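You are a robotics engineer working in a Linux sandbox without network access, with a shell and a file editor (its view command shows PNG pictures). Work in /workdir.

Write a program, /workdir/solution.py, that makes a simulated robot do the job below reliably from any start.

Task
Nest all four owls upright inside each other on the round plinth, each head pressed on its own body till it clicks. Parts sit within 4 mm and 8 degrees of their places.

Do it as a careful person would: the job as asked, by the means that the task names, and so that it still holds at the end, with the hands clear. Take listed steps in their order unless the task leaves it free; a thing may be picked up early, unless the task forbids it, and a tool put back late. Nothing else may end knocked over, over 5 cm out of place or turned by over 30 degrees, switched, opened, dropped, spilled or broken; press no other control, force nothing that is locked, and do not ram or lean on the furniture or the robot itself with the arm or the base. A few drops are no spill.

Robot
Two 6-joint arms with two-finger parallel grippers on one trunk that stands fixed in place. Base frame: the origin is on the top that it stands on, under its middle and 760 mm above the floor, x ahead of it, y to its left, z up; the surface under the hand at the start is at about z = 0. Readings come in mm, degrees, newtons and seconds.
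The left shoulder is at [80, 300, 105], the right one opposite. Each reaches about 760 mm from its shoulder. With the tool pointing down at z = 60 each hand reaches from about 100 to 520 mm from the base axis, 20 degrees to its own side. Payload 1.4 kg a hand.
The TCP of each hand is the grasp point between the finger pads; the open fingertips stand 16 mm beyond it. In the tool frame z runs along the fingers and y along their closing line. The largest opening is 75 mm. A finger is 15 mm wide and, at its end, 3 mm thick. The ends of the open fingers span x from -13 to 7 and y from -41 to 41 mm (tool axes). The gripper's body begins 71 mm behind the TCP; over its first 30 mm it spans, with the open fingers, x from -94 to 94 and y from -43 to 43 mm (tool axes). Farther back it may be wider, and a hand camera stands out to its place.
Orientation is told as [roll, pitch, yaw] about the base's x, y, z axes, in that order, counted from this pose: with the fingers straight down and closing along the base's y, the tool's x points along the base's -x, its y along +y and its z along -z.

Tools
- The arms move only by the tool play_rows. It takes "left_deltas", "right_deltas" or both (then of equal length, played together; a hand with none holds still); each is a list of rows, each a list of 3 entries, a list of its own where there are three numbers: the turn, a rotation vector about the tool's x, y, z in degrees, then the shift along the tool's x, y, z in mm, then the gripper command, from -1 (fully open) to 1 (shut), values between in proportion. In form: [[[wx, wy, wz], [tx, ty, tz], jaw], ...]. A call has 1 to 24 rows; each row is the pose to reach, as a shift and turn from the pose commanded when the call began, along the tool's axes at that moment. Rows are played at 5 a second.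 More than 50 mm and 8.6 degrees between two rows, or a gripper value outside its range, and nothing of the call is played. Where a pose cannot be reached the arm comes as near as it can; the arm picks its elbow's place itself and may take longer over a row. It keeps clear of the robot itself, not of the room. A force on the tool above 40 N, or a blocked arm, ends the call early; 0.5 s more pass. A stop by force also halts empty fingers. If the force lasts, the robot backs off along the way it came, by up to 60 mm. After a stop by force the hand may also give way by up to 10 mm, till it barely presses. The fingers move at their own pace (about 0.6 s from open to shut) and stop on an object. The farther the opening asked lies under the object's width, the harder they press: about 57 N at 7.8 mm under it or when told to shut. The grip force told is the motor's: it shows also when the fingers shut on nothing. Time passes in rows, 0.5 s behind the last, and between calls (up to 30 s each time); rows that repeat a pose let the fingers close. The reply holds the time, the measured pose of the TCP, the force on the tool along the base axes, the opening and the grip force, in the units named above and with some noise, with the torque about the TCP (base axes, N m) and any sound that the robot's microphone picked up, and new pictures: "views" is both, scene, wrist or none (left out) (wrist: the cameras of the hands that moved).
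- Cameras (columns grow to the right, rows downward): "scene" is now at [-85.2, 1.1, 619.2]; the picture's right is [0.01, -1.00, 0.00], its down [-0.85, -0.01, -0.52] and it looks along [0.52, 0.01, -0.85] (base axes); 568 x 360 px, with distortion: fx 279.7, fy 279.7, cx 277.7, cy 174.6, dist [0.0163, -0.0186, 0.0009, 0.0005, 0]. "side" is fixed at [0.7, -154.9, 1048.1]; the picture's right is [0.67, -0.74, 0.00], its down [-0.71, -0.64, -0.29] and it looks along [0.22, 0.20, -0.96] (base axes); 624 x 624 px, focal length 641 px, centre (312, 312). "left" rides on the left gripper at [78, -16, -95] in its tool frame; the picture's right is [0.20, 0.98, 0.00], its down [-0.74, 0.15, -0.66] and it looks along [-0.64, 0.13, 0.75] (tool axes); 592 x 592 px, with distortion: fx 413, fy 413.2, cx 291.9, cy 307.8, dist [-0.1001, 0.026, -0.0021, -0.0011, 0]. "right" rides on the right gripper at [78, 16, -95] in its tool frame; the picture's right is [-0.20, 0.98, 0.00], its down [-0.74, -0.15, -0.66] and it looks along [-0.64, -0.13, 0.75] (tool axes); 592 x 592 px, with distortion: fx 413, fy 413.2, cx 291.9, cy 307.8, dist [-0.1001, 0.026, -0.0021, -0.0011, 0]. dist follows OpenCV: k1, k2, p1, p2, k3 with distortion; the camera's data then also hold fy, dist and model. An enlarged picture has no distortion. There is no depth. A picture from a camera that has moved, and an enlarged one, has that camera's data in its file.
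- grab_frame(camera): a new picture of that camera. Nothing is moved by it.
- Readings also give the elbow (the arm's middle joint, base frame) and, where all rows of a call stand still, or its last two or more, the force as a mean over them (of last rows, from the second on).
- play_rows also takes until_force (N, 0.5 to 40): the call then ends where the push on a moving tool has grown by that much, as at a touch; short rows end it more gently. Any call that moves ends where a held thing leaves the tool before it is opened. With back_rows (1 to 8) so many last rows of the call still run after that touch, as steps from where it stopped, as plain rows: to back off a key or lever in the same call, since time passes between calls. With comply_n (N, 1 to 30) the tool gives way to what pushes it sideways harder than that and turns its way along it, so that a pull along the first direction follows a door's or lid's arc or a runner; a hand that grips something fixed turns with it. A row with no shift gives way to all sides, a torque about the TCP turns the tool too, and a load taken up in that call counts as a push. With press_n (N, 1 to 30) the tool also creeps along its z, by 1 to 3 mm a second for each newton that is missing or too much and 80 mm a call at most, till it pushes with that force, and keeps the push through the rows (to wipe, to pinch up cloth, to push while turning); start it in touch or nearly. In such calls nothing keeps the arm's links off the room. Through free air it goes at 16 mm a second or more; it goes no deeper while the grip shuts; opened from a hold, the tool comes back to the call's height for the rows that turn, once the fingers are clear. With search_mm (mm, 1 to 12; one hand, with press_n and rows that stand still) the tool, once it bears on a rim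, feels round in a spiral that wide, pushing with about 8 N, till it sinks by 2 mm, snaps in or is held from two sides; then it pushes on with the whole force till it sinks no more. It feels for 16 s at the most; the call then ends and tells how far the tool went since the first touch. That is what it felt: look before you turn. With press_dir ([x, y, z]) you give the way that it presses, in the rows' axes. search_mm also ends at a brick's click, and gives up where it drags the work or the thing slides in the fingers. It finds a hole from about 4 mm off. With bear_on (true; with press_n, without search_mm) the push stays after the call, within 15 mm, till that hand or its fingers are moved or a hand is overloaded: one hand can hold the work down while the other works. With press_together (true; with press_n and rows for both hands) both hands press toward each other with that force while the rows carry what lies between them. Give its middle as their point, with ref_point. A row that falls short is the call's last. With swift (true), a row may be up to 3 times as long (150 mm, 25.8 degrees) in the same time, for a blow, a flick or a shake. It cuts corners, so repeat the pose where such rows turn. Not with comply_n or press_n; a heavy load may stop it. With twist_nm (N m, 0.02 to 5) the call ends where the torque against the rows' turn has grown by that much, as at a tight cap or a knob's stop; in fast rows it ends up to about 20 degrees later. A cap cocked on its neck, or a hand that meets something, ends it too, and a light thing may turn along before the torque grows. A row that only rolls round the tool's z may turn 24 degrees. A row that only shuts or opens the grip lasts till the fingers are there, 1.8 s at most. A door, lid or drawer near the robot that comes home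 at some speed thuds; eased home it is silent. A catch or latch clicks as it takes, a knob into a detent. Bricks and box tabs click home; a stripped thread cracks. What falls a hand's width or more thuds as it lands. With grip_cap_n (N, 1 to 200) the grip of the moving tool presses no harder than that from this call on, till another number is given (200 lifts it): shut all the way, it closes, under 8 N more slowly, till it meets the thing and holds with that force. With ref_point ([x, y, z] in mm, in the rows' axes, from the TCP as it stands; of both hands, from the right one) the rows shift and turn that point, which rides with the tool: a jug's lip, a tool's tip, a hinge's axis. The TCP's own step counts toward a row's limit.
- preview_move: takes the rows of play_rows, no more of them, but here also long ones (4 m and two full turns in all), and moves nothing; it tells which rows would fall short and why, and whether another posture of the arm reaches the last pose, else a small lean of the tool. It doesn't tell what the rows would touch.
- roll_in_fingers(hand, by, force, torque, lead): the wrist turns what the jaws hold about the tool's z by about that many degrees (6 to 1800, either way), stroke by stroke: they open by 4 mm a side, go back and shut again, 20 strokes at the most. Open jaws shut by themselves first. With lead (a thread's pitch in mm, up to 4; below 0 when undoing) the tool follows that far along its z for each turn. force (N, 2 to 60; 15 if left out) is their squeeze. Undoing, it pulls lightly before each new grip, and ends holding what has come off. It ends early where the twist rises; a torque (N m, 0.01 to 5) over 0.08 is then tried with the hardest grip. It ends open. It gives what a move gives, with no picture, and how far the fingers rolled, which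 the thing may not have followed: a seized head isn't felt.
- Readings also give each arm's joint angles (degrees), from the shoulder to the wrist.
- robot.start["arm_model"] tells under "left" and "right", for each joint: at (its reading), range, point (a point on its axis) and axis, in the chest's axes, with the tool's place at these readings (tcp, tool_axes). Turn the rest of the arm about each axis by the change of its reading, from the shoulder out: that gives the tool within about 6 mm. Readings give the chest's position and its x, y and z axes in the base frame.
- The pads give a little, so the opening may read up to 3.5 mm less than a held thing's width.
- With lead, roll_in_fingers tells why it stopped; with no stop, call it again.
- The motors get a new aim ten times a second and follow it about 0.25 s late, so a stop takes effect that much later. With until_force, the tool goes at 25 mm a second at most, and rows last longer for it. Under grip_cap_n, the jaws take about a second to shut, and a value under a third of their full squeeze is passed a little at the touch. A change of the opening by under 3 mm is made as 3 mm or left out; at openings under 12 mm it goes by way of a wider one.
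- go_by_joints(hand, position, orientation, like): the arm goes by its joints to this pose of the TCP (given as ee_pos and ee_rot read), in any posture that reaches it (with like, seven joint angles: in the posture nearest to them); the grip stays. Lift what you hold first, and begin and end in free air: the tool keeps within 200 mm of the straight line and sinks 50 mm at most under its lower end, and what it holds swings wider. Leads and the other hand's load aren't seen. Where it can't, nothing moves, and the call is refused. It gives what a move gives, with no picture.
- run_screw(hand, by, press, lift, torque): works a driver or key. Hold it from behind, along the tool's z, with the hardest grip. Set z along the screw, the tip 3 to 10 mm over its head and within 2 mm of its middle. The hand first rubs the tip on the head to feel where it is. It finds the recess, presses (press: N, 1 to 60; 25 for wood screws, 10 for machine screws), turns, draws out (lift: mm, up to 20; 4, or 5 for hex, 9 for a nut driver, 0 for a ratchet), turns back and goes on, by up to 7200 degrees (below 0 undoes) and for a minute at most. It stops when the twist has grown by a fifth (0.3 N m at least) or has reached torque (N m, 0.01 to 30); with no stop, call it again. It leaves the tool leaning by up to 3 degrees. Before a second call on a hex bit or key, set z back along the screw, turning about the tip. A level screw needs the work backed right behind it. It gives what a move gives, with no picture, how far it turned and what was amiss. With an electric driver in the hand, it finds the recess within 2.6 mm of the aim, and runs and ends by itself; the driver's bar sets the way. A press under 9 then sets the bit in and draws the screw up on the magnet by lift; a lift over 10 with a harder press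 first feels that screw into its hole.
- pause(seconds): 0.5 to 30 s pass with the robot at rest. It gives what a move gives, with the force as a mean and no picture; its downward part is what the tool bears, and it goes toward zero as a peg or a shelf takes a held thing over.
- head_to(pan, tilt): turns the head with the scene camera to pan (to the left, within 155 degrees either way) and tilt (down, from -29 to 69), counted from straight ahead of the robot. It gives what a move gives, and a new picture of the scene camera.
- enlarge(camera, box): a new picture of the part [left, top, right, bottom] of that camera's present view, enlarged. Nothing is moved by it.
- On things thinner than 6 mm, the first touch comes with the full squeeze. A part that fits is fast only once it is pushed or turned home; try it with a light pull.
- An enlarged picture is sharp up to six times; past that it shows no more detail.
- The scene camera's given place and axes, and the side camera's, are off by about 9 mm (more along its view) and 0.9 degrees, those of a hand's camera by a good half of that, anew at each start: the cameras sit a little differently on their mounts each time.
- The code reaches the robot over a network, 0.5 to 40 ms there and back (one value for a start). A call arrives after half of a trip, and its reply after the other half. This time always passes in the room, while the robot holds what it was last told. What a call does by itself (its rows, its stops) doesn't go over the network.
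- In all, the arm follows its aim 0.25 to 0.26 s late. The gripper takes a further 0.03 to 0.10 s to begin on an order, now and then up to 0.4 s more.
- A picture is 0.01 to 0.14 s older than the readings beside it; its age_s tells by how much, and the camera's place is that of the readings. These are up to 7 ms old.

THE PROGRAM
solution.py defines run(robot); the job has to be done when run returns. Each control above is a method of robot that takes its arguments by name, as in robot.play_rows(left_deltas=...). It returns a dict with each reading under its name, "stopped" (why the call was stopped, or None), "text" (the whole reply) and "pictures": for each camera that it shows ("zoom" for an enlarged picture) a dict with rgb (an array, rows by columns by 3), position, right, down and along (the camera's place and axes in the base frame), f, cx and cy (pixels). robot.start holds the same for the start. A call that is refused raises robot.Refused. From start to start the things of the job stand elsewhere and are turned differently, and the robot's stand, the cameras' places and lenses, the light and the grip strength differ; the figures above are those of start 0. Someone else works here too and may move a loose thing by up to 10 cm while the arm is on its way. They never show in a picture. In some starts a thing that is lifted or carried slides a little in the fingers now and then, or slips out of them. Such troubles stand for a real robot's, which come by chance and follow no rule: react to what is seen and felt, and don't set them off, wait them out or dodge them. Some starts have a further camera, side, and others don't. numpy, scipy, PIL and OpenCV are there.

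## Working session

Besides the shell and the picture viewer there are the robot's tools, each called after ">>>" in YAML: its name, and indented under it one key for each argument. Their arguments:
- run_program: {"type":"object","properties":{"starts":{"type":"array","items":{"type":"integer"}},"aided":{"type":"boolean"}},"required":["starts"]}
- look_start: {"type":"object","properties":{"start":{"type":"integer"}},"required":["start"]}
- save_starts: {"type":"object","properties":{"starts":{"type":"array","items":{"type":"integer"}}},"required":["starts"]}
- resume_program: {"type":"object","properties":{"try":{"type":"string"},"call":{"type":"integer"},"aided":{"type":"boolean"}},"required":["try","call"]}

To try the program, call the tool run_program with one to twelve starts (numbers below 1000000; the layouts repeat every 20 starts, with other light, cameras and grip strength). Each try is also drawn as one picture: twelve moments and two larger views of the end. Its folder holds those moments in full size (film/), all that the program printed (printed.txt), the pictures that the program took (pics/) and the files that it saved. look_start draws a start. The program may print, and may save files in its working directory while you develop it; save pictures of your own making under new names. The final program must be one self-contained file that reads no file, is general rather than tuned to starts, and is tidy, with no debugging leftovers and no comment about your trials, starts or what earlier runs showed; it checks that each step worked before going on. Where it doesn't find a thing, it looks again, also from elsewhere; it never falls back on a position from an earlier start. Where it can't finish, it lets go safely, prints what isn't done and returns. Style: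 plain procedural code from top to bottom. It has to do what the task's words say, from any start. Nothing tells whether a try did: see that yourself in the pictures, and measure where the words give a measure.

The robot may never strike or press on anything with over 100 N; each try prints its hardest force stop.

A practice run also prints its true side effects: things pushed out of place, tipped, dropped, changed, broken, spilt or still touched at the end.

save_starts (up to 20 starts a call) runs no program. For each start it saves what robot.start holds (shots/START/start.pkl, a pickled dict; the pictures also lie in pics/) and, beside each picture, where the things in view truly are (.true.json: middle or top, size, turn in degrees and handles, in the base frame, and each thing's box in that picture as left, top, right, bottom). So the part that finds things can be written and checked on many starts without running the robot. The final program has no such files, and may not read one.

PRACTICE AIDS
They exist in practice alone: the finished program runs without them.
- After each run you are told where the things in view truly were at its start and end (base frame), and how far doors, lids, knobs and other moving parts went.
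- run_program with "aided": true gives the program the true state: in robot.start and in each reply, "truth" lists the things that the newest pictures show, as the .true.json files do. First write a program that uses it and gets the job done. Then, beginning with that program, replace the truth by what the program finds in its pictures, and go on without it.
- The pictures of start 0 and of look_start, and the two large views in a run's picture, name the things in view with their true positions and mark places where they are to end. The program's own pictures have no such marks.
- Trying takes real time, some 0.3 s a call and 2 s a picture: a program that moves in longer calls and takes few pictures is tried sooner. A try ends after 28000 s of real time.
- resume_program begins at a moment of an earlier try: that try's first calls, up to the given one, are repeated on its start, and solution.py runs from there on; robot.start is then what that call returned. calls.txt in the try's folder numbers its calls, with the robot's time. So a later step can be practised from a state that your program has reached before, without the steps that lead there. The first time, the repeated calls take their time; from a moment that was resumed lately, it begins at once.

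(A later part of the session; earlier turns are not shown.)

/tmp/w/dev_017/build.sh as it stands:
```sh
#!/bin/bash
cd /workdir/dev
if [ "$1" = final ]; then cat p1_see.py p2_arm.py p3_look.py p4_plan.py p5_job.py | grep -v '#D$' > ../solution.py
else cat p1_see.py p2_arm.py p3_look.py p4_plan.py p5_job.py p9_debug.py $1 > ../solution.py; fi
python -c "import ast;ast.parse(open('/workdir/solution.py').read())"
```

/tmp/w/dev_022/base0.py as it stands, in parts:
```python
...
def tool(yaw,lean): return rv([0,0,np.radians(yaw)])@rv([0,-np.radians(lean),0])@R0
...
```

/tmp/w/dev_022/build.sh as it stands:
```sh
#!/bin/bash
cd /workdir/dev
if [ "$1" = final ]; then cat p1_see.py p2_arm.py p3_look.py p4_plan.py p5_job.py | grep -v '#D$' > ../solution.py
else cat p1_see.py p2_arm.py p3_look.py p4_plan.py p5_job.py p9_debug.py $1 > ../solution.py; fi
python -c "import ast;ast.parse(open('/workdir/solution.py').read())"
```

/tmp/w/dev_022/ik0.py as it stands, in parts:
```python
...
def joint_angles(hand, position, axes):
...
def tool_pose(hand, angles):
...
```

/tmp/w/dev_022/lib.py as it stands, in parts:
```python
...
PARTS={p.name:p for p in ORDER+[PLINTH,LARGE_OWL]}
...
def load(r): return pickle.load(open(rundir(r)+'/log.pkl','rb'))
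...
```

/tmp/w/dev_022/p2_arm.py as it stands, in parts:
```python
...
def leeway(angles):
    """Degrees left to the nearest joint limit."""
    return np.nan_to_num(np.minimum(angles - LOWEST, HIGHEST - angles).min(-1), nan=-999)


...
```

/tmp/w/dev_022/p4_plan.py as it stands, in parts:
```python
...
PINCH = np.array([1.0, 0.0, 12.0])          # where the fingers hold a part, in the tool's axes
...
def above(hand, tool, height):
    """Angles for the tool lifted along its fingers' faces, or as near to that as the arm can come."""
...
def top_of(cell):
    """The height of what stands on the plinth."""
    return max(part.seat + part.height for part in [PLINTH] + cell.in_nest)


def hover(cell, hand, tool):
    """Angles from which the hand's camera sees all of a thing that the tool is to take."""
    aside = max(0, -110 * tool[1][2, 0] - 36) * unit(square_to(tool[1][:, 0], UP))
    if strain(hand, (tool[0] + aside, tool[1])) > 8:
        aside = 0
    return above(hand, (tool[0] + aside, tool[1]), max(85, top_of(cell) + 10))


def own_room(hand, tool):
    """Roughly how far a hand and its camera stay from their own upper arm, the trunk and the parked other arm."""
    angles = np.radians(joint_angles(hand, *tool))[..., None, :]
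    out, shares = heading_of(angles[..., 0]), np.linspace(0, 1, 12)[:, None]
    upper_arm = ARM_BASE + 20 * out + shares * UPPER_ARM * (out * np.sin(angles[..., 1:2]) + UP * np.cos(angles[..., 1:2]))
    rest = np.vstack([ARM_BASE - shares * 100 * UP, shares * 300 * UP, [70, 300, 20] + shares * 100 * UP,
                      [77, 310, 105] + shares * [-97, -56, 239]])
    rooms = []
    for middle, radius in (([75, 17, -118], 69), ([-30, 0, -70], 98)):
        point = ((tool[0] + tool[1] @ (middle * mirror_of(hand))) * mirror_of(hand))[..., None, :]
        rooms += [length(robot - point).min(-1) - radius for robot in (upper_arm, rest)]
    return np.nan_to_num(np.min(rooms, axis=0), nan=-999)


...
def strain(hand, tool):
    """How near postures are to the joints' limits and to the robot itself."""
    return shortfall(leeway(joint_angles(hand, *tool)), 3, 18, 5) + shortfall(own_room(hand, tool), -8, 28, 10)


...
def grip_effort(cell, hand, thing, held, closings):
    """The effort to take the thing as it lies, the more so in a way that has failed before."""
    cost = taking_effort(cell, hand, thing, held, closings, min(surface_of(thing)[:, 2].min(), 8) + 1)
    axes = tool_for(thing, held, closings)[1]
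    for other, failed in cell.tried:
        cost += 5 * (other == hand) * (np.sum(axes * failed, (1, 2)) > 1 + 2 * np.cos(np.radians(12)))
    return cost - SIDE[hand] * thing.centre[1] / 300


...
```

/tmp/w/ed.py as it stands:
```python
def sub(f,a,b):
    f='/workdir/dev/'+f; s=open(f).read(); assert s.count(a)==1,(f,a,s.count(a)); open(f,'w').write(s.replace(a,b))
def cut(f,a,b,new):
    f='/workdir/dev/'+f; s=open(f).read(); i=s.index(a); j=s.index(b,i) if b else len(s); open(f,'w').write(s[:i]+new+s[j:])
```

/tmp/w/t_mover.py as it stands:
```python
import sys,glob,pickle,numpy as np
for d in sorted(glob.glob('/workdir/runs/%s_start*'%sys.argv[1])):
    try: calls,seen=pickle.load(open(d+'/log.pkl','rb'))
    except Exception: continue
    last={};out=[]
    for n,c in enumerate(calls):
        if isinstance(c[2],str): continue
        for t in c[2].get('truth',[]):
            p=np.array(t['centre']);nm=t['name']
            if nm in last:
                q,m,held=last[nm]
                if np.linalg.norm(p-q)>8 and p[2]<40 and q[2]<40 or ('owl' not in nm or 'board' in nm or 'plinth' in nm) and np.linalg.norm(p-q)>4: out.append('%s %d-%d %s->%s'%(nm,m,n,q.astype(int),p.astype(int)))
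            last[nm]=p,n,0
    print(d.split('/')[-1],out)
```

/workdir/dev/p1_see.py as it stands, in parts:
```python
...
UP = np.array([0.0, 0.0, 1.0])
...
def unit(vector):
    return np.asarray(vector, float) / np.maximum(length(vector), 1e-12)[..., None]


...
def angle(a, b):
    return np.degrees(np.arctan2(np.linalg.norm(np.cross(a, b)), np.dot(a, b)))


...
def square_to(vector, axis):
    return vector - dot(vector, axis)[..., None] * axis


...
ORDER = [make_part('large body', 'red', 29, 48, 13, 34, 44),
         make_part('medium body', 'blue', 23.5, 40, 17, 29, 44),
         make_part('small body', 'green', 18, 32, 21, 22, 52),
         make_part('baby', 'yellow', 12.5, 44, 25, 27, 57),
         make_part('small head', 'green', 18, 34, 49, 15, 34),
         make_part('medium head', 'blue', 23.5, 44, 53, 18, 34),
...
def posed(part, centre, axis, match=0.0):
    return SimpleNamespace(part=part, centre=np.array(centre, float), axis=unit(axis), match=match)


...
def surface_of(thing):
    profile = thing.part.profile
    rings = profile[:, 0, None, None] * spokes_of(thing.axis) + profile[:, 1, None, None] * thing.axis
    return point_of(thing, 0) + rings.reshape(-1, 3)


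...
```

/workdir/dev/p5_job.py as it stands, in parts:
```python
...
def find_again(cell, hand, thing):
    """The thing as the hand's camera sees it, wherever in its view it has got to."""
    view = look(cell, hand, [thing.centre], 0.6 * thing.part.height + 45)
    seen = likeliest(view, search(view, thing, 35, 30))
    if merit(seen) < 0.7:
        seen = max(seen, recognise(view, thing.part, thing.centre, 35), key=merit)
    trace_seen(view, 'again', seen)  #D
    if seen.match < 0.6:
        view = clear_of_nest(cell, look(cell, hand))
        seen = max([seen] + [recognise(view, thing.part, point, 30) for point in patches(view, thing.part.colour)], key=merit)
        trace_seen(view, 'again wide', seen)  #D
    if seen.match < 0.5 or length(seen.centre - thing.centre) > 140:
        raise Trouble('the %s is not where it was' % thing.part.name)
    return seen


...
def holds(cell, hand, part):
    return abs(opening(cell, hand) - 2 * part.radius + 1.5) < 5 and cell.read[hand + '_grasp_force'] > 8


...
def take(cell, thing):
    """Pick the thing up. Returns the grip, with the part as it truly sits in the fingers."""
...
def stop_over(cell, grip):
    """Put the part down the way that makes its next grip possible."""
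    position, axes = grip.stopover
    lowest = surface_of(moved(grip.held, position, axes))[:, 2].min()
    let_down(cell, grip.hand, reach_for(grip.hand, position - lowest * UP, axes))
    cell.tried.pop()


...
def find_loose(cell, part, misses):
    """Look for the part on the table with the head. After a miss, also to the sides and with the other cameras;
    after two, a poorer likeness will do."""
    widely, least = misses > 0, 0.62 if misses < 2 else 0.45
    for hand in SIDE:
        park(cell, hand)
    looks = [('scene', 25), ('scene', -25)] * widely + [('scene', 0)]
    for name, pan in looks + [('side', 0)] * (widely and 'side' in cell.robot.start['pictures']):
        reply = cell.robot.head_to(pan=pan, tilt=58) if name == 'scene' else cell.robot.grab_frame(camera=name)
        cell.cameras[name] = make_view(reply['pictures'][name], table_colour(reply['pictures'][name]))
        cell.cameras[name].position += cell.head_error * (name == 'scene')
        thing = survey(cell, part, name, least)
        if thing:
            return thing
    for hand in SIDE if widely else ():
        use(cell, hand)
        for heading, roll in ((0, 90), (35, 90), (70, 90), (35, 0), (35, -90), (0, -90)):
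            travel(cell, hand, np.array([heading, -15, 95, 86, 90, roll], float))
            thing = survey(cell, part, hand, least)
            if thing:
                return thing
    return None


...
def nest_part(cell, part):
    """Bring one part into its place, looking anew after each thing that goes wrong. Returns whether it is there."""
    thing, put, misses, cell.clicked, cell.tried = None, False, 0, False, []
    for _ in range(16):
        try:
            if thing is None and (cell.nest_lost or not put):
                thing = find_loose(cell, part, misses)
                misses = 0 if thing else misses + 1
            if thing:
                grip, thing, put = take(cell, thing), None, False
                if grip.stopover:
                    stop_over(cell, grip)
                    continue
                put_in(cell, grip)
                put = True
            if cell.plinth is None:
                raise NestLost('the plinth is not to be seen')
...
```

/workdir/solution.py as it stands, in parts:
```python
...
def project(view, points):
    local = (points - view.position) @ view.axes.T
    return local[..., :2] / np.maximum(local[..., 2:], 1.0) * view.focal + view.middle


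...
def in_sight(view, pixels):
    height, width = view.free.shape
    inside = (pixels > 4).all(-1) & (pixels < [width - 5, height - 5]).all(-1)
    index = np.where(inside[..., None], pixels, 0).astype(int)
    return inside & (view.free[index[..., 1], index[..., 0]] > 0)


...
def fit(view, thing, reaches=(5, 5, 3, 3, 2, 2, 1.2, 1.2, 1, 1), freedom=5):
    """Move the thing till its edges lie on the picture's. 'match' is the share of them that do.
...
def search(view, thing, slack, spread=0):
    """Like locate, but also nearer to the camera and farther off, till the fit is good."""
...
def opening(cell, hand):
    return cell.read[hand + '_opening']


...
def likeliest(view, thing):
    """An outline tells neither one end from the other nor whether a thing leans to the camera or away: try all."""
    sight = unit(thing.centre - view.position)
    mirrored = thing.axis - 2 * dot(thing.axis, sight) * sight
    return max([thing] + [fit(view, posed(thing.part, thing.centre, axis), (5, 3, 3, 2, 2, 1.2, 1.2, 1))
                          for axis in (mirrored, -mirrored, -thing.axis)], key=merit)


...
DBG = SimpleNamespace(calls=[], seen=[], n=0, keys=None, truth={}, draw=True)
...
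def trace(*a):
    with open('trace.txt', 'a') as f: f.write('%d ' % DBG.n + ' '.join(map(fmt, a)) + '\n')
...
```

View /tmp/w/m.png

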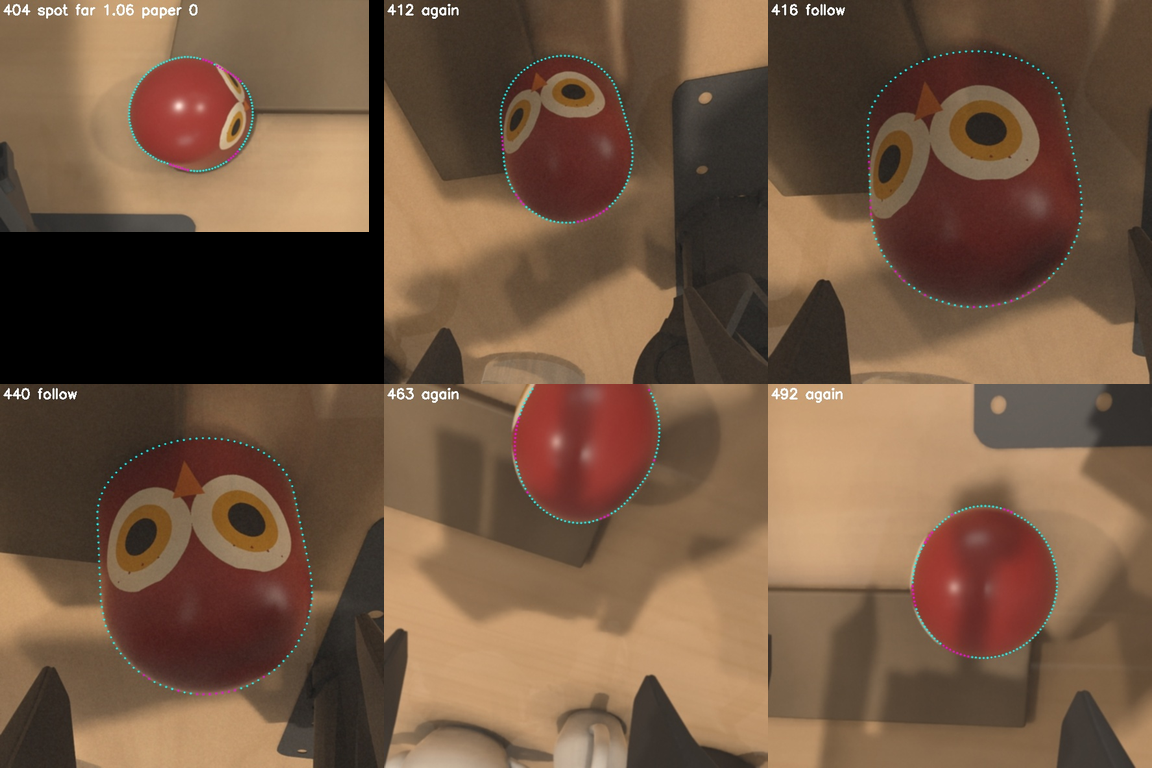

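```bash
cat > /tmp/w/t_hov.py <<'E'
import sys; sys.path.insert(0,'/workdir/dev')
from lib import *
cell=SimpleNamespace(in_nest=ORDER[:6])
for q in ([48,-45,151,54,102,47],[74,-24,146,58,122,55],[50,-45,153,54,99,35],[22,-31,148,61,86,22],[11,-17,136,44,88,-3],[19,-21,155,1,71,-18]):
    q=np.array(q,float);tool=tool_pose('left',q)
    way=unit(square_to(UP,tool[1][:,1]));s=''
    for h in (0,20,42,60,85,107):
        l=tool[0]+way*min(h,45)+UP*max(h-45,0),tool[1];a=joint_angles('left',*l)
        s+=' | %d: lee %.0f room %.0f'%(h,leeway(a),own_room('left',l))
    a=hover(cell,'left',tool);p,R=tool_pose('left',a);loc=R.T@(tool[0]+tool[1]@PINCH-p)-[78,-16,-95]
    print(q,s,a.round(),'off axis %.0f'%angle(loc,np.array([-.64,.13,.75])))
E
python /tmp/w/t_hov.py
```

```text
[ 48. -45. 151.  54. 102.  47.]  | 0: lee 24 room 18 | 20: lee 28 room 20 | 42: lee 24 room 27 | 60: lee 21 room 35 | 85: lee 16 room 51 | 107: lee 12 room 65 [ 48. -42. 126.  77. 102.  47.] off axis 29
[ 74. -24. 146.  58. 122.  55.]  | 0: lee 29 room 33 | 20: lee 25 room 38 | 42: lee 20 room 47 | 60: lee 15 room 54 | 85: lee 9 room 64 | 107: lee 5 room 71 [ 80. -38. 128.  80. 122.  62.] off axis 31
[ 50. -45. 153.  54.  99.  35.]  | 0: lee 22 room 9 | 20: lee 26 room 11 | 42: lee 24 room 17 | 60: lee 21 room 25 | 85: lee 16 room 39 | 107: lee 12 room 51 [ 49. -42. 128.  76.  99.  34.] off axis 29
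[ 22. -31. 148.  61.  86.  22.]  | 0: lee 27 room 3 | 20: lee 22 room 6 | 42: lee 16 room 11 | 60: lee 12 room 19 | 85: lee 7 room 30 | 107: lee 2 room 37 [ 21. -46. 130.  80.  86.  21.] off axis 25
[ 11. -17. 136.  44.  88.  -3.]  | 0: lee 39 room 26 | 20: lee 39 room 32 | 42: lee 34 room 39 | 60: lee 30 room 46 | 85: lee 24 room 53 | 107: lee 19 room 59 [ 11. -18. 112.  69.  88.  -3.] off axis 28
[ 19. -21. 155.   1.  71. -18.]  | 0: lee 20 room 71 | 20: lee 23 room 64 | 42: lee 28 room 60 | 60: lee 31 room 60 | 85: lee 36 room 64 | 107: lee 41 room 71 [ 12. -39. 137.  39.  66. -24.] off axis 33
```

```bash
cat > /tmp/w/t_cut.py <<'E'
import sys; sys.path.insert(0,'/workdir/dev')
from lib import *
import collections
R=collections.defaultdict(list)
for d in sorted(glob.glob('/workdir/runs/%s_start*'%sys.argv[1])):
    calls,seen=pickle.load(open(d+'/log.pkl','rb'))
    for n,tag,cam,things in seen:
        if tag!='again': continue
        a,c,ax,m=things[0];t=posed(PARTS[a],c,ax,m)
        if m<0.6: continue
        loc=(surface_of(t)-cam['position'])@cam['axes'].T;px=loc[:,:2]/loc[:,2:]*413+[292,308]
        R[a].append(round(min(px.min(),592-px.max())))
for a in R: print(a,sorted(R[a]))
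E
python /tmp/w/t_cut.py '02[123]'
```

```text
large body [-61, -17, -8, -7, -6, 5, 6, 21, 27, 27, 34, 35, 44, 45, 59, 66, 107]
medium body [-65, -3, 5, 5, 24, 28, 31, 33, 35, 37, 40, 45, 53, 71, 84, 108, 122, 168]
small body [-8, 3, 27, 32, 33, 44, 55, 56, 60, 69, 72, 83, 92, 99, 107, 120, 124]
baby [-6, 26, 31, 34, 40, 41, 44, 44, 49, 52, 53, 77, 82, 87, 95, 105, 114, 114, 148, 161, 189, 194]
small head [-28, -1, 13, 22, 42, 45, 45, 47, 52, 58, 67, 68, 70, 78, 80, 93, 111, 128, 150, 161, 221]
medium head [-24, -8, -2, 11, 11, 25, 41, 52, 70, 70, 76, 78, 87, 109, 110, 181]
large head [-82, -71, -68, -56, -34, -11, -5, 1, 7, 8, 18, 20, 21, 22, 30, 44, 49, 52, 83, 125]
```

```bash
cd /workdir/dev && python - <<'E'
exec(open('/tmp/w/ed.py').read())
cut('p4_plan.py','def hover(','def own_room','''def hover(cell, hand, tool):
    """Angles from which the hand's camera sees all of a thing that the tool is to take."""
    height, back = max(85, top_of(cell) + 10), unit(square_to(tool[1][:, 0], UP))
    aside = np.clip(10 - height * tool[1][2, 0] * 0 - height * tool[1][2, 0] - 16, 0, 70)
    share = next((share for share in (1, 0.5) if strain(hand, (tool[0] + share * aside * back, tool[1])) < 8), 0)
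    return above(hand, (tool[0] + share * aside * back, tool[1]), height)


''')
sub('p4_plan.py','np.clip(10 - height * tool[1][2, 0] * 0 - height * tool[1][2, 0] - 16, 0, 70)','np.clip(-height * tool[1][2, 0], 0, 70)')
sub('p4_plan.py','''        cost += 5 * (other == hand) * (np.sum(axes * failed, (1, 2)) > 1 + 2 * np.cos(np.radians(12)))''','''        cost += (other == hand) * (1 + 5 * (np.sum(axes * failed, (1, 2)) > 1 + 2 * np.cos(np.radians(18))))''')
sub('p5_job.py','''    return abs(opening(cell, hand) - 2 * part.radius + 1.5) < 5 and cell.read[hand + '_grasp_force'] > 8''','''    """Whether the fingers, told to shut, stand at the part's width."""
    return abs(opening(cell, hand) - 2 * part.radius + 1.5) < 5''')
sub('p5_job.py','''    seen = likeliest(view, search(view, thing, 35, 30))
''','''    seen = likeliest(view, search(view, thing, 35, 30))
    if in_sight(view, project(view, surface_of(seen))).mean() < 0.9:      # part of an outline tells no tilt
        kept = fit(view, posed(thing.part, seen.centre, thing.axis), (8, 5, 5, 3, 3, 2, 2, 1.2, 1), freedom=3)
        seen = kept if kept.match > seen.match - 0.25 else seen
''')
sub('p5_job.py','''            if thing:
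                grip, thing, put = take(cell, thing), None, False
''','''            if thing:
                misses = 0
                grip, thing, put = take(cell, thing), None, False
                cell.tried.pop()
''')
sub('p5_job.py','''                misses = 0 if thing else misses + 1
''','''                misses += 1
''')
sub('p5_job.py','''lowest * UP, axes))
    cell.tried.pop()
''','''lowest * UP, axes))
''')
E
python /tmp/w/t_hov.py | sed 's/|.*\[/[/'
cat > chaos.py <<'E'


# practice only: let the held part fall at random moments
import random
class Chaos:
    def __init__(s, robot): s.robot = robot; s.start = robot.start; s.Refused = robot.Refused; s.rng = random.Random(int(abs(robot.start['left_ee_pos'][0] * 1000 + robot.start['right_ee_pos'][1] * 10)) + SEED); s.left = None; s.count = {}; s.held = None
    def __getattr__(s, name): return getattr(s.robot, name)
    def play_rows(s, **k):
        cell = DBG.cell; h = cell.holding
        if h is not s.held:
            s.held = h; s.left = None
            if h and s.rng.random() < CHANCE.get(s.count.get(h.part.name, 0), 0): s.left = s.rng.choice(WHEN)
        key = h and h.hand + '_deltas'
        if h and s.left is not None and key in k and k[key][-1][2] == 1.0:
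            s.left -= 1
            if s.left <= 0:
                s.left = None; s.count[h.part.name] = s.count.get(h.part.name, 0) + 1
                rows = k[key]; at = s.rng.randrange(len(rows)); jaw = 1 - (2 * h.part.radius + 2.5) / 37.5
                rows = [[a, b, c if i < at else jaw] for i, (a, b, c) in enumerate(rows)][:at + 3]
                rows += [rows[-1]] * 2
                r = dict(s.robot.play_rows(**{key: rows[:24]})); trace('CHAOS', h.part.name, r[h.hand + '_ee_pos'])
                r = dict(s.robot.play_rows(**{key: [[[0, 0, 0], [0, 0, 0], 1.0]] * 3}))
                if abs(r[h.hand + '_opening'] - 2 * h.part.radius + 1.5) > 5: r['stopped'] = 'chaos'
                else: r['stopped'] = r['stopped'] or 'chaos (held again)'
                return r
        return s.robot.play_rows(**k)
plain_begin, plain_run = begin, real_run
def begin(robot):
    DBG.cell = plain_begin(robot); return DBG.cell
def real_run(robot): plain_run(Chaos(robot))
E
cat > /tmp/w/chaos.sh <<'E'
#!/bin/bash
cd /workdir/dev; (cat chaos.py; echo "SEED=$1; CHANCE=$2; WHEN=$3") > /tmp/w/extra.py; ./build.sh /tmp/w/extra.py
E
chmod +x /tmp/w/chaos.sh; /tmp/w/chaos.sh 1 "{0:0.6}" "[2,3,4,4,5,5,6,7,8,10]"; tail -3 ../solution.py
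cat > /tmp/w/tr.py <<'E'
import sys,glob,re
d=glob.glob('/workdir/runs/%s'%sys.argv[1])[0]
lo,hi=(int(sys.argv[2]),int(sys.argv[3])) if len(sys.argv)>2 else (0,10**9)
full=len(sys.argv)>2; pv=0
for l in open(d+'/trace.txt'):
    n=int(l.split()[0]); l=l.rstrip()
    if not lo<=n<=hi: continue
    if ' preview ' in l: pv+=1; continue
    if full:
        if any(k in l for k in ('   play','thing plinth','steer to','press ')): continue
    elif not any(k in l for k in ('=====','TROUBLE','CHAOS','BLOCKED','REFUSED','stopover','loose seated','thud',' thing ')) or 'thing plinth' in l or 'held thing' in l and 'TEXT' in l: continue
    if not full and ' grip ' in l: l=re.sub(r' q \[.*?\] \[.*?\]','',l)
    if pv>3: print('   (%d previews)'%pv)
    pv=0; print(re.sub(r'\.0\b','',l)[:190])
E
```

```text
[ 48. -45. 151.  54. 102.  47.]  [ 55. -44. 126.  80. 104.  54.] off axis 26
[ 74. -24. 146.  58. 122.  55.]  [ 83. -39. 129.  82. 122.  66.] off axis 28
[ 50. -45. 153.  54.  99.  35.]  [ 49. -42. 128.  76.  99.  34.] off axis 29
[ 22. -31. 148.  61.  86.  22.]  [ 21. -46. 130.  80.  86.  21.] off axis 24
[ 11. -17. 136.  44.  88.  -3.]  [ 11. -22. 114.  70.  88.  -3.] off axis 25
[ 19. -21. 155.   1.  71. -18.]  [  6. -43. 138.  44.  62. -28.] off axis 30
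    DBG.cell = plain_begin(robot); return DBG.cell
def real_run(robot): plain_run(Chaos(robot))
SEED=1; CHANCE={0:0.6}; WHEN=[2,3,4,4,5,5,6,7,8,10]
```

>>> run_program:
  starts: [18,19,1,2]
  aided: true

```text
start 18: the program ran to its end; ended at 840 s after 1001 calls; force stops 0; side effects: none; picture: runs/024_start18/film.png
truly, at the start (base frame, mm): large owl body middle [346.0, -281.0, 32.0], turned 16.0 degrees; medium owl body middle [232.0, -231.0, 25.0], turned -126.0 degrees; small owl body middle [373.0, -176.0, 24.0], turned 24.0 degrees; baby owl middle [267.0, -336.0, 30.0], turned 8.0 degrees; large owl head middle [283.0, 246.0, 33.0], turned 119.0 degrees; medium owl head middle [272.0, 85.0, 27.0], turned 104.0 degrees; small owl head middle [251.0, 175.0, 25.0], turned 177.0 degrees; milk jug middle [445.0, 355.0, 50.0], turned -170.0 degrees; owl body board middle [318.0, -251.0, 4.0], turned -96.0 degrees; leaflet middle [582.0, -249.0, 133.0], turned -89.0 degrees; teapot lid middle [599.0, 233.0, 129.0], turned 110.0 degrees; teapot middle [600.0, 230.0, 59.0], turned 110.0 degrees; owl head board middle [232.0, 164.0, 4.0], turned -95.0 degrees; kettle middle [507.0, 503.0, 114.0], turned 165.0 degrees; kettle base middle [537.0, 495.0, 12.0], turned 165.0 degrees; poetry book middle [350.0, -560.0, 33.0], turned 85.0 degrees
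truly, at the end (base frame, mm): large owl body middle [294.0, -42.0, 37.0], turned 73.0 degrees; medium owl body middle [293.0, -42.0, 37.0], turned -157.0 degrees; small owl body middle [294.0, -42.0, 37.0], turned 18.0 degrees; baby owl middle [293.0, -42.0, 47.0], turned 166.0 degrees; large owl head middle [294.0, -42.0, 84.0], turned 57.0 degrees; medium owl head middle [293.0, -42.0, 75.0], turned 73.0 degrees; small owl head middle [294.0, -42.0, 66.0], turned 177.0 degrees; water jug middle [290.0, 570.0, 105.0], turned 110.0 degrees; kettle lid middle [534.0, 496.0, 215.0], turned to -0.0 degrees (shut 0.0, open 82.0); poetry book middle [350.0, -560.0, 33.0], turned 85.0 degrees; milk jug middle [445.0, 355.0, 50.0], turned -170.0 degrees; kettle middle [507.0, 503.0, 114.0], turned 165.0 degrees; travel book middle [350.0, -560.0, 12.0], turned 98.0 degrees; owl body board middle [318.0, -251.0, 4.0], turned -96.0 degrees; kettle switch middle [509.0, 603.0, 38.0], turned to 0.0 degrees (shut 0.0, open 14.0); owl head board middle [232.0, 164.0, 4.0], turned -95.0 degrees
truly, parts that move: kettle lid turns from 0 (shut) to 82 (open) degrees: -0 at the start, -0 to -0 on the way, -0 at the end; kettle switch turns from 0 (shut) to 14 (open) degrees: 0 at the start, 0 to 0 on the way, 0 at the end
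medium body: the right arm stopped: chaos
small body: the right arm stopped: chaos
small body: it is not in its place
baby: the right arm stopped: chaos
baby: the fingers did not close on the baby
small head: the left arm stopped: chaos
small head: the small head has moved
large head: the left arm stopped: chaos
large head: the large head is not where it was
large head: the large head is not where it was
large head: the large head is not where it was
large head: the large head is not where it was
All four owls are nested, and each head has clicked.

start 19: the program ran to its end; ended at 615 s after 1068 calls; force stops 0; side effects: owl head2 is still touched; picture: runs/024_start19/film.png
truly, at the start (base frame, mm): large owl body middle [313.0, -350.0, 32.0], turned 180.0 degrees; medium owl body middle [202.0, -225.0, 28.0], turned -172.0 degrees; small owl body middle [269.0, -288.0, 24.0], turned -2.0 degrees; baby owl middle [263.0, -236.0, 30.0], turned 128.0 degrees; large owl head middle [234.0, 172.0, 33.0], turned 174.0 degrees; medium owl head middle [176.0, 20.0, 30.0], turned -94.0 degrees; small owl head middle [192.0, 81.0, 25.0], turned 60.0 degrees; milk jug middle [395.0, 305.0, 50.0], turned -170.0 degrees; leaflet middle [560.0, -305.0, 133.0], turned -90.0 degrees; kettle middle [457.0, 453.0, 114.0], turned 165.0 degrees; teapot lid middle [549.0, 183.0, 129.0], turned 110.0 degrees; owl body board middle [251.0, -263.0, 4.0], turned -89.0 degrees; kettle lid middle [484.0, 446.0, 215.0], turned to -0.0 degrees (shut 0.0, open 82.0); kettle base middle [487.0, 445.0, 12.0], turned 165.0 degrees; teapot middle [550.0, 180.0, 59.0], turned 110.0 degrees; water jug middle [240.0, 520.0, 105.0], turned 110.0 degrees
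truly, at the end (base frame, mm): large owl body middle [254.0, -85.0, 37.0], turned -121.0 degrees; medium owl body middle [254.0, -85.0, 37.0], turned -144.0 degrees; small owl body middle [254.0, -86.0, 37.0], turned 125.0 degrees; baby owl middle [255.0, -86.0, 47.0], turned 153.0 degrees; large owl head middle [234.0, 172.0, 33.0], turned 174.0 degrees; medium owl head middle [176.0, 20.0, 30.0], turned -94.0 degrees; small owl head middle [43.0, -214.0, 71.0], turned 97.0 degrees; kettle lid middle [484.0, 446.0, 215.0], turned to -0.0 degrees (shut 0.0, open 82.0); water jug middle [240.0, 520.0, 105.0], turned 110.0 degrees; kettle middle [457.0, 453.0, 114.0], turned 165.0 degrees; milk jug middle [395.0, 305.0, 50.0], turned -170.0 degrees; poetry book middle [300.0, -610.0, 33.0], turned 85.0 degrees; owl body board middle [252.0, -284.0, 4.0], turned -84.0 degrees; kettle switch middle [459.0, 553.0, 38.0], turned to 0.0 degrees (shut 0.0, open 14.0); travel book middle [300.0, -610.0, 12.0], turned 98.0 degrees; kettle base middle [487.0, 445.0, 12.0], turned 165.0 degrees
truly, parts that move: kettle lid turns from 0 (shut) to 82 (open) degrees: -0 at the start, -0 to -0 on the way, -0 at the end; kettle switch turns from 0 (shut) to 14 (open) degrees: 0 at the start, 0 to 0 on the way, 0 at the end
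large body: the right arm stopped: chaos (held again)
medium body: the right arm stopped: chaos
medium body: it is not in its place
small body: the right arm stopped: chaos
small body: it is not in its place
small head: the left arm stopped: chaos
small head: it is not in its place
small head: it is not in its place
small head: the small head is not where it was
small head: it is not in its place
small head: it is not in its place
small head: the small head is not where it was
small head: it is not in its place
small head: no grip reaches the small head
small head: it is not in its place
small head: no grip reaches the small head
small head: it is not in its place
small head: no grip reaches the small head
small head: it is not in its place
small head: no grip reaches the small head
small head: it is not in its place
Not done: small head, medium head, large head

start 1: the program ran to its end; ended at 572 s after 719 calls; force stops 0; side effects: none; picture: runs/024_start1/film.png
truly, at the start (base frame, mm): large owl body middle [385.0, -252.0, 30.0], turned 170.0 degrees; medium owl body middle [299.0, -147.0, 28.0], turned -16.0 degrees; small owl body middle [240.0, -259.0, 24.0], turned -30.0 degrees; baby owl middle [240.0, -321.0, 30.0], turned 90.0 degrees; large owl head middle [236.0, 245.0, 35.0], turned -122.0 degrees; medium owl head middle [189.0, 86.0, 27.0], turned 87.0 degrees; small owl head middle [235.0, 150.0, 25.0], turned -87.0 degrees; milk jug middle [445.0, 355.0, 50.0], turned -170.0 degrees; owl body board middle [300.0, -235.0, 4.0], turned -90.0 degrees; leaflet middle [586.0, -270.0, 133.0], turned -89.0 degrees; teapot lid middle [599.0, 233.0, 129.0], turned 110.0 degrees; teapot middle [600.0, 230.0, 59.0], turned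 110.0 degrees; owl head board middle [235.0, 156.0, 4.0], turned -87.0 degrees; kettle middle [507.0, 503.0, 114.0], turned 165.0 degrees; kettle lid middle [534.0, 496.0, 215.0], turned to -0.0 degrees (shut 0.0, open 82.0); kettle base middle [537.0, 495.0, 12.0], turned 165.0 degrees
truly, at the end (base frame, mm): large owl body middle [301.0, -40.0, 37.0], turned -115.0 degrees; medium owl body middle [301.0, -40.0, 37.0], turned -110.0 degrees; small owl body middle [301.0, -39.0, 37.0], turned -45.0 degrees; baby owl middle [301.0, -40.0, 47.0], turned 164.0 degrees; large owl head middle [301.0, -40.0, 84.0], turned 165.0 degrees; medium owl head middle [301.0, -40.0, 75.0], turned 102.0 degrees; small owl head middle [301.0, -39.0, 66.0], turned 132.0 degrees; water jug middle [290.0, 570.0, 105.0], turned 110.0 degrees; kettle lid middle [534.0, 496.0, 215.0], turned to -0.0 degrees (shut 0.0, open 82.0); poetry book middle [350.0, -560.0, 33.0], turned 85.0 degrees; travel book middle [350.0, -560.0, 12.0], turned 98.0 degrees; milk jug middle [445.0, 355.0, 50.0], turned -170.0 degrees; kettle middle [507.0, 503.0, 114.0], turned 165.0 degrees; owl body board middle [300.0, -235.0, 4.0], turned -90.0 degrees; leaflet middle [586.0, -270.0, 133.0], turned -89.0 degrees; kettle switch middle [509.0, 603.0, 38.0], turned to 0.0 degrees (shut 0.0, open 14.0)
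truly, parts that move: kettle lid turns from 0 (shut) to 82 (open) degrees: -0 at the start, -0 to -0 on the way, -0 at the end; kettle switch turns from 0 (shut) to 14 (open) degrees: 0 at the start, 0 to 0 on the way, 0 at the end
large body: the right arm stopped: chaos
medium body: the right arm stopped: chaos
small body: the right arm stopped: chaos
small head: the left arm stopped: chaos
medium head: the left arm stopped: chaos (held again)
All four owls are nested, and each head has clicked.

start 2: the program ran to its end; ended at 683 s after 1370 calls; force stops 0; side effects: none; picture: runs/024_start2/film.png
truly, at the start (base frame, mm): large owl body middle [288.0, -382.0, 32.0], turned 159.0 degrees; medium owl body middle [222.0, -306.0, 28.0], turned 91.0 degrees; small owl body middle [324.0, -242.0, 24.0], turned 10.0 degrees; baby owl middle [209.0, -359.0, 30.0], turned -97.0 degrees; large owl head middle [155.0, 238.0, 31.0], turned 142.0 degrees; medium owl head middle [205.0, 18.0, 30.0], turned 144.0 degrees; small owl head middle [169.0, 142.0, 25.0], turned 12.0 degrees; milk jug middle [395.0, 305.0, 50.0], turned -170.0 degrees; leaflet middle [544.0, -309.0, 133.0], turned -89.0 degrees; kettle middle [457.0, 453.0, 114.0], turned 165.0 degrees; owl body board middle [259.0, -314.0, 4.0], turned -97.0 degrees; teapot lid middle [549.0, 183.0, 129.0], turned 110.0 degrees; kettle lid middle [484.0, 446.0, 215.0], turned to -0.0 degrees (shut 0.0, open 82.0); kettle base middle [487.0, 445.0, 12.0], turned 165.0 degrees; teapot middle [550.0, 180.0, 59.0], turned 110.0 degrees; water jug middle [240.0, 520.0, 105.0], turned 110.0 degrees
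truly, at the end (base frame, mm): large owl body middle [250.0, -90.0, 37.0], turned -173.0 degrees; medium owl body middle [250.0, -90.0, 37.0], turned 135.0 degrees; small owl body middle [251.0, -91.0, 37.0], turned 59.0 degrees; baby owl middle [251.0, -90.0, 47.0], turned -1.0 degrees; large owl head middle [123.0, 263.0, 27.0], turned 22.0 degrees; medium owl head middle [250.0, -90.0, 75.0], turned 143.0 degrees; small owl head middle [251.0, -91.0, 66.0], turned 162.0 degrees; kettle lid middle [484.0, 446.0, 215.0], turned to -0.0 degrees (shut 0.0, open 82.0); water jug middle [240.0, 520.0, 105.0], turned 110.0 degrees; kettle middle [457.0, 453.0, 114.0], turned 165.0 degrees; milk jug middle [395.0, 305.0, 50.0], turned -170.0 degrees; owl body board middle [260.0, -314.0, 4.0], turned -97.0 degrees; poetry book middle [300.0, -610.0, 33.0], turned 85.0 degrees; travel book middle [300.0, -610.0, 12.0], turned 98.0 degrees; kettle switch middle [459.0, 553.0, 38.0], turned to 0.0 degrees (shut 0.0, open 14.0); leaflet middle [544.0, -309.0, 133.0], turned -89.0 degrees
truly, parts that move: kettle lid turns from 0 (shut) to 82 (open) degrees: -0 at the start, -0 to -0 on the way, -0 at the end; kettle switch turns from 0 (shut) to 14 (open) degrees: 0 at the start, 0 to 0 on the way, 0 at the end
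large body: the large body is not where it was
large body: the right arm stopped: chaos (held again)
medium body: the right arm stopped: chaos
small body: the right arm stopped: chaos
small head: the left arm stopped: chaos
large head: the left arm stopped: chaos
large head: no grip reaches the large head
large head: no grip reaches the large head
large head: no grip reaches the large head
large head: no grip reaches the large head
large head: no grip reaches the large head
large head: no grip reaches the large head
large head: no grip reaches the large head
large head: no grip reaches the large head
large head: no grip reaches the large head
large head: no grip reaches the large head
large head: no grip reaches the large head
large head: no grip reaches the large head
large head: no grip reaches the large head
large head: no grip reaches the large head
large head: no grip reaches the large head
Not done: large head
```

```bash
cd /workdir/runs; python /tmp/w/tr.py 024_start18; echo; python /tmp/w/tr.py 024_start19 | head -48; python /tmp/w/t_mover.py 024 | sed "s/'lid [^']*', *//g" | cut -c1-900
```

```text
0 ===== large body 0.00
15   thing large body [351 -271 28] tilt 1 m 0.92 true [346, -281, 32] 0
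63 ===== medium body 47.60
72   thing medium body [220 -235 29] tilt 22 m 0.77 true [232, -231, 25] 22
104 CHAOS medium body [298.5, -49.7, 97.7]
105 TROUBLE the right arm stopped: chaos
123 ===== small body 108.20
131   thing small body [365 -183 20] tilt 1 m 0.91 true [373, -176, 24] 0
147 CHAOS small body [367.1, -180.6, 118.5]
148 TROUBLE the right arm stopped: chaos
164    loose seated 0 foot 21 off [0.85 0.30] tilt 0 m 0.22 0.98 base [290.9 -48.1 31.9] [0.07 -0.00]
174   thing small body [405 -197 16] tilt 179 m 0.81 true [425, -194, 16] 180
176 grip right cost 0.3 + 30.7 lean -138 stopover [180 -120 18.4] [-0.69 0.69 -0.20]
217   thing small body [209 -144 20] tilt 1 m 0.87 true [206, -143, 16] 0
261 ===== baby 231.00
269   thing baby [273 -324 26] tilt 1 m 0.97 true [267, -336, 30] 0
293 CHAOS baby [295.6, -55.2, 114.4]
294 TROUBLE the right arm stopped: chaos
304   thing baby [340 -52 27] tilt 38 m 1.00 true [310, -40, 64] 53
306 grip right cost 6.6 + 8.5 lean -18 stopover [160 -60 22] [-0.00 -0.00 1.00]
   (7 previews)
346 TROUBLE the fingers did not close on the baby
361 ===== small head 313.10
369   thing small head [233 164 22] tilt 2 m 0.92 true [251, 175, 25] 0
389 CHAOS small head [252, 179.9, 129.5]
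390 TROUBLE the left arm stopped: chaos
400   thing small head [252 184 22] tilt 2 m 0.85 true [248, 175, 25] 0
414 TROUBLE the small head has moved
425   thing small head [228 183 22] tilt 2 m 0.79 true [230, 199, 25] 0
488 ===== medium head 408.50
496   thing medium head [252 71 32] tilt 16 m 0.96 true [272, 85, 27] 16
566 ===== large head 461.50
575   thing large head [283 253 37] tilt 14 m 0.93 true [283, 246, 33] 15
599 TEXT ['heard: thud']
599 CHAOS large head [311.8, 113.3, 158.4]
600 TROUBLE the left arm stopped: chaos
611   thing large head [167 208 31] tilt 179 m 0.87 true [169, 199, 27] 180
613 grip right cost 0.7 + 30.7 lean -123 stopover [180 -80 29] [-0.71 0.71 -0.00]
617 TROUBLE the large head is not where it was
626   thing large head [167 208 31] tilt 179 m 0.86 true [169, 199, 27] 180
628 grip right cost 0.7 + 30.7 lean -123 stopover [180 -80 29] [-0.71 0.71 -0.00]
632 TROUBLE the large head is not where it was
641   thing large head [167 208 31] tilt 179 m 0.87 true [169, 199, 27] 180
643 grip right cost 0.7 + 30.7 lean -123 stopover [180 -80 29] [-0.71 0.71 -0.00]
   (6 previews)
654 grip right cost 0.7 + 35.4 lean -130 stopover [160 -60 29] [-0.71 0.71 0.00]
698   thing large head [117 -40 31] tilt 179 m 0.81 true [123, -29, 27] 180
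   (5 previews)
706 grip right cost 1.9 + 31.9 lean -130 stopover [180 -120 29] [-0.71 0.71 0.00]
747   thing large head [133 -93 31] tilt 165 m 0.78 true [150, -83, 27] 165
751 grip right cost 1.5 + 29.6 lean -130 stopover [180 -160 29] [0.71 -0.71 0.00]
793   thing large head [193 -171 31] tilt 179 m 0.88 true [208, -162, 27] 180
795 grip right cost 1.4 + 30.1 lean 138 stopover [320 160 29] [0.71 0.71 -0.00]
802 TROUBLE the large head is not where it was
812   thing large head [206 -180 31] tilt 179 m 0.88 true [208, -162, 27] 180
814 grip right cost 2.4 + 29.4 lean 138 stopover [320 100 29] [0.71 0.71 -0.00]
821 TROUBLE the large head is not where it was
833   thing large head [201 -156 31] tilt 179 m 0.87 true [208, -162, 27] 180
835 grip left cost 0.5 + 32.9 lean -123 stopover [320 180 29] [0.50 0.87 -0.00]
874   thing large head [324 180 33] tilt 102 m 0.88 true [311, 183, 28] 102
876 grip left cost 4.1 + 10.2 lean 57 stopover [180.3 -1.2 26.9] [0.03 -0.12 0.99]
881 grip left cost 3.7 + 12.7 lean 64 stopover [160.1 -0.3 27.3] [0.07 -0.25 0.97]
923   thing large head [142 3 31] tilt 1 m 0.90 true [149, 1, 27] 0

0 ===== large body 0.00
15   thing large body [311 -386 28] tilt 1 m 0.85 true [313, -350, 32] 0
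50 CHAOS large body [248.6, -93.8, 62.3]
51 TROUBLE the right arm stopped: chaos (held again)
76   thing large body [319 -357 28] tilt 1 m 0.83 true [316, -346, 32] 0
120 ===== medium body 91.40
129   thing medium body [203 -231 24] tilt 1 m 0.93 true [202, -225, 28] 0
157 CHAOS medium body [248.5, -93.5, 108.5]
158 TROUBLE the right arm stopped: chaos
173    loose seated 0 foot 47.2 off [3.5 5.8] tilt 22.9 m 0.93 0.68 base [249.4 -90.5 36.4] [0.01 -0.00]
217 ===== small body 167.20
227   thing small body [270 -295 20] tilt 1 m 0.88 true [269, -288, 24] 0
251 CHAOS small body [254.6, -88.9, 116.6]
252 TROUBLE the right arm stopped: chaos
266    loose seated 0 foot 58.6 off [-11.5 -8.4] tilt 64.2 m 0.92 0.86 base [249 -90.5 36.2] [0.01 -0.00]
315 ===== baby 245.80
323   thing baby [266 -242 26] tilt 2 m 0.93 true [263, -236, 30] 0
364 ===== small head 276.50
372   thing small head [193 84 23] tilt 7 m 0.87 true [192, 81, 25] 0
403 CHAOS small head [243.8, -93.7, 118.1]
404 TROUBLE the left arm stopped: chaos
416    loose seated 0 foot 35.9 off [8.7 5.1] tilt 49 m 0.42 0.96 base [254 -86.9 35.8] [0.01 -0.00]
479    loose seated 0 foot 44.4 off [-1.3 -17.5] tilt 65.9 m 0.41 0.97 base [253.8 -86.8 36] [0.01 -0.00]
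511   thing small head [281 -154 24] tilt 83 m 0.52 true [204, -158, -11] 180
515 grip right cost 11.7 + 14.1 lean -44 stopover [299.2 40.8 16.9] [-0.13 0.13 0.98]
522 TROUBLE the small head is not where it was
534    loose seated 0 foot 35.8 off [6.9 7.6] tilt 21.7 m 0.37 0.96 base [253.9 -87.1 35.9] [0.02 -0.00]
597    loose seated 0 foot 62.3 off [-5.9 -24] tilt 94.9 m 0.27 0.97 base [253.7 -86.8 35.9] [0.02 -0.00]
629   thing small head [280 -154 25] tilt 81 m 0.53 true [492, -185, -10] 163
633 grip right cost 13 + 12.4 lean -34 stopover [300 40 17] [-0.01 0.01 1.00]
635 TEXT ['heard: thud']
640 TROUBLE the small head is not where it was
653    loose seated 0 foot 51.6 off [-2.5 -20.2] tilt 80.7 m 0.31 0.97 base [254 -86.8 35.9] [0.01 -0.00]
676   thing small head [41 -217 21] tilt 163 m 0.94 true [43, -214, 71] 164
   (72 previews)
748 TROUBLE no grip reaches the small head
756    loose seated 0 foot 44 off [-9 -13.1] tilt 69.4 m 0.45 0.97 base [253.4 -86.3 36.1] [0.01 -0.00]
779   thing small head [41 -217 21] tilt 163 m 0.94 true [43, -214, 71] 164
   (72 previews)
851 TROUBLE no grip reaches the small head
859    loose seated 0 foot 39.1 off [5 6.5] tilt 24 m 0.38 0.97 base [253.4 -86.7 36.1] [0.01 -0.00]
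882   thing small head [41 -217 21] tilt 163 m 0.95 true [43, -214, 71] 164
   (72 previews)
954 TROUBLE no grip reaches the small head
962    loose seated 0 foot 55.3 off [6.1 -20.9] tilt 92.6 m 0.28 0.97 base [253.6 -86.8 36.2] [0.01 -0.00]
985   thing small head [41 -217 21] tilt 163 m 0.95 true [43, -214, 71] 164
   (72 previews)
1057 TROUBLE no grip reaches the small head
024_start1 ['large owl body 82-83 [166 -41  30]->[164 -53  24]', 'medium owl body 163-164 [167 -75  25]->[182 -72  20]', 'small owl head 417-418 [341  97  23]->[356 112  17]']
024_start18 ['small owl body 146-147 [ 373 -175   24]->[ 425 -194   16]', 'small owl body 204-205 [ 179 -118   20]->[ 206 -143   16]', 'owl plinth 345-346 [300 -40   9]->[295 -42   9]', 'small owl head 412-413 [248 175  25]->[230 199  25]', 'large owl head 682-683 [156 -58  29]->[117 -32  27]', 'large owl head 730-731 [ 178 -122   29]->[ 170 -109   28]', 'large owl head 731-732 [ 170 -109   28]->[150 -84  27]', 'large owl head 779-780 [ 173 -135   29]->[ 189 -151   28]', 'large owl head 780-781 [ 189 -151   28]->[ 209 -162   27]']
024_start19 ['small owl head 403-404 [ 200 -147   14]->[ 199 -142  -10]', 'owl plinth 407-415 [250 -90   9]->[254 -86   9]', 'owl body board 499-503 [ 251 -267    4]->[ 250 -271    4]', 'owl body board 532-533 [ 250 -274    4]->[ 251 -280    4]', 'small owl head 560-561 [ 203 -173  -12]->[ 214 -169  -10]', 'small owl head 563-564 [ 215 -169  -10]->[ 230 -169  -10]', 'small owl head 566-567 [ 231 -168  -10]->[ 252 -165  -10]', 'small owl head 569-570 [ 254 -165  -10]->[ 265 -165  -10]', 'small owl head 574-575 [ 274 -165  -10]->[ 294 -163  -10]', 'small owl head 577-578 [ 298 -163  -10]->[ 311 -162  -10]', 'small owl head 586-587 [ 329 -160  -10]->[ 339 -160  -10]', 'small owl head 589-590 [ 340 -160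  -10]->[ 355 -159  -10]', 'small owl head 595-596 [ 364 -158  -10]->[ 382 -157  -10]', 'small owl head 598-599 [ 385 -157  -10]->[ 402 -157  -10]', 'small owl head 600-601 [ 407 -157  -10]->[
024_start2 ['large owl body 23-24 [ 288 -382   32]->[ 283 -331   32]', 'medium owl body 165-166 [ 189 -288   30]->[ 178 -284   26]', 'small owl head 492-493 [381 138  21]->[374 145  17]', 'large owl head 712-713 [155 237  32]->[156 343  29]', 'large owl head 713-714 [156 343  29]->[123 263  27]']
```

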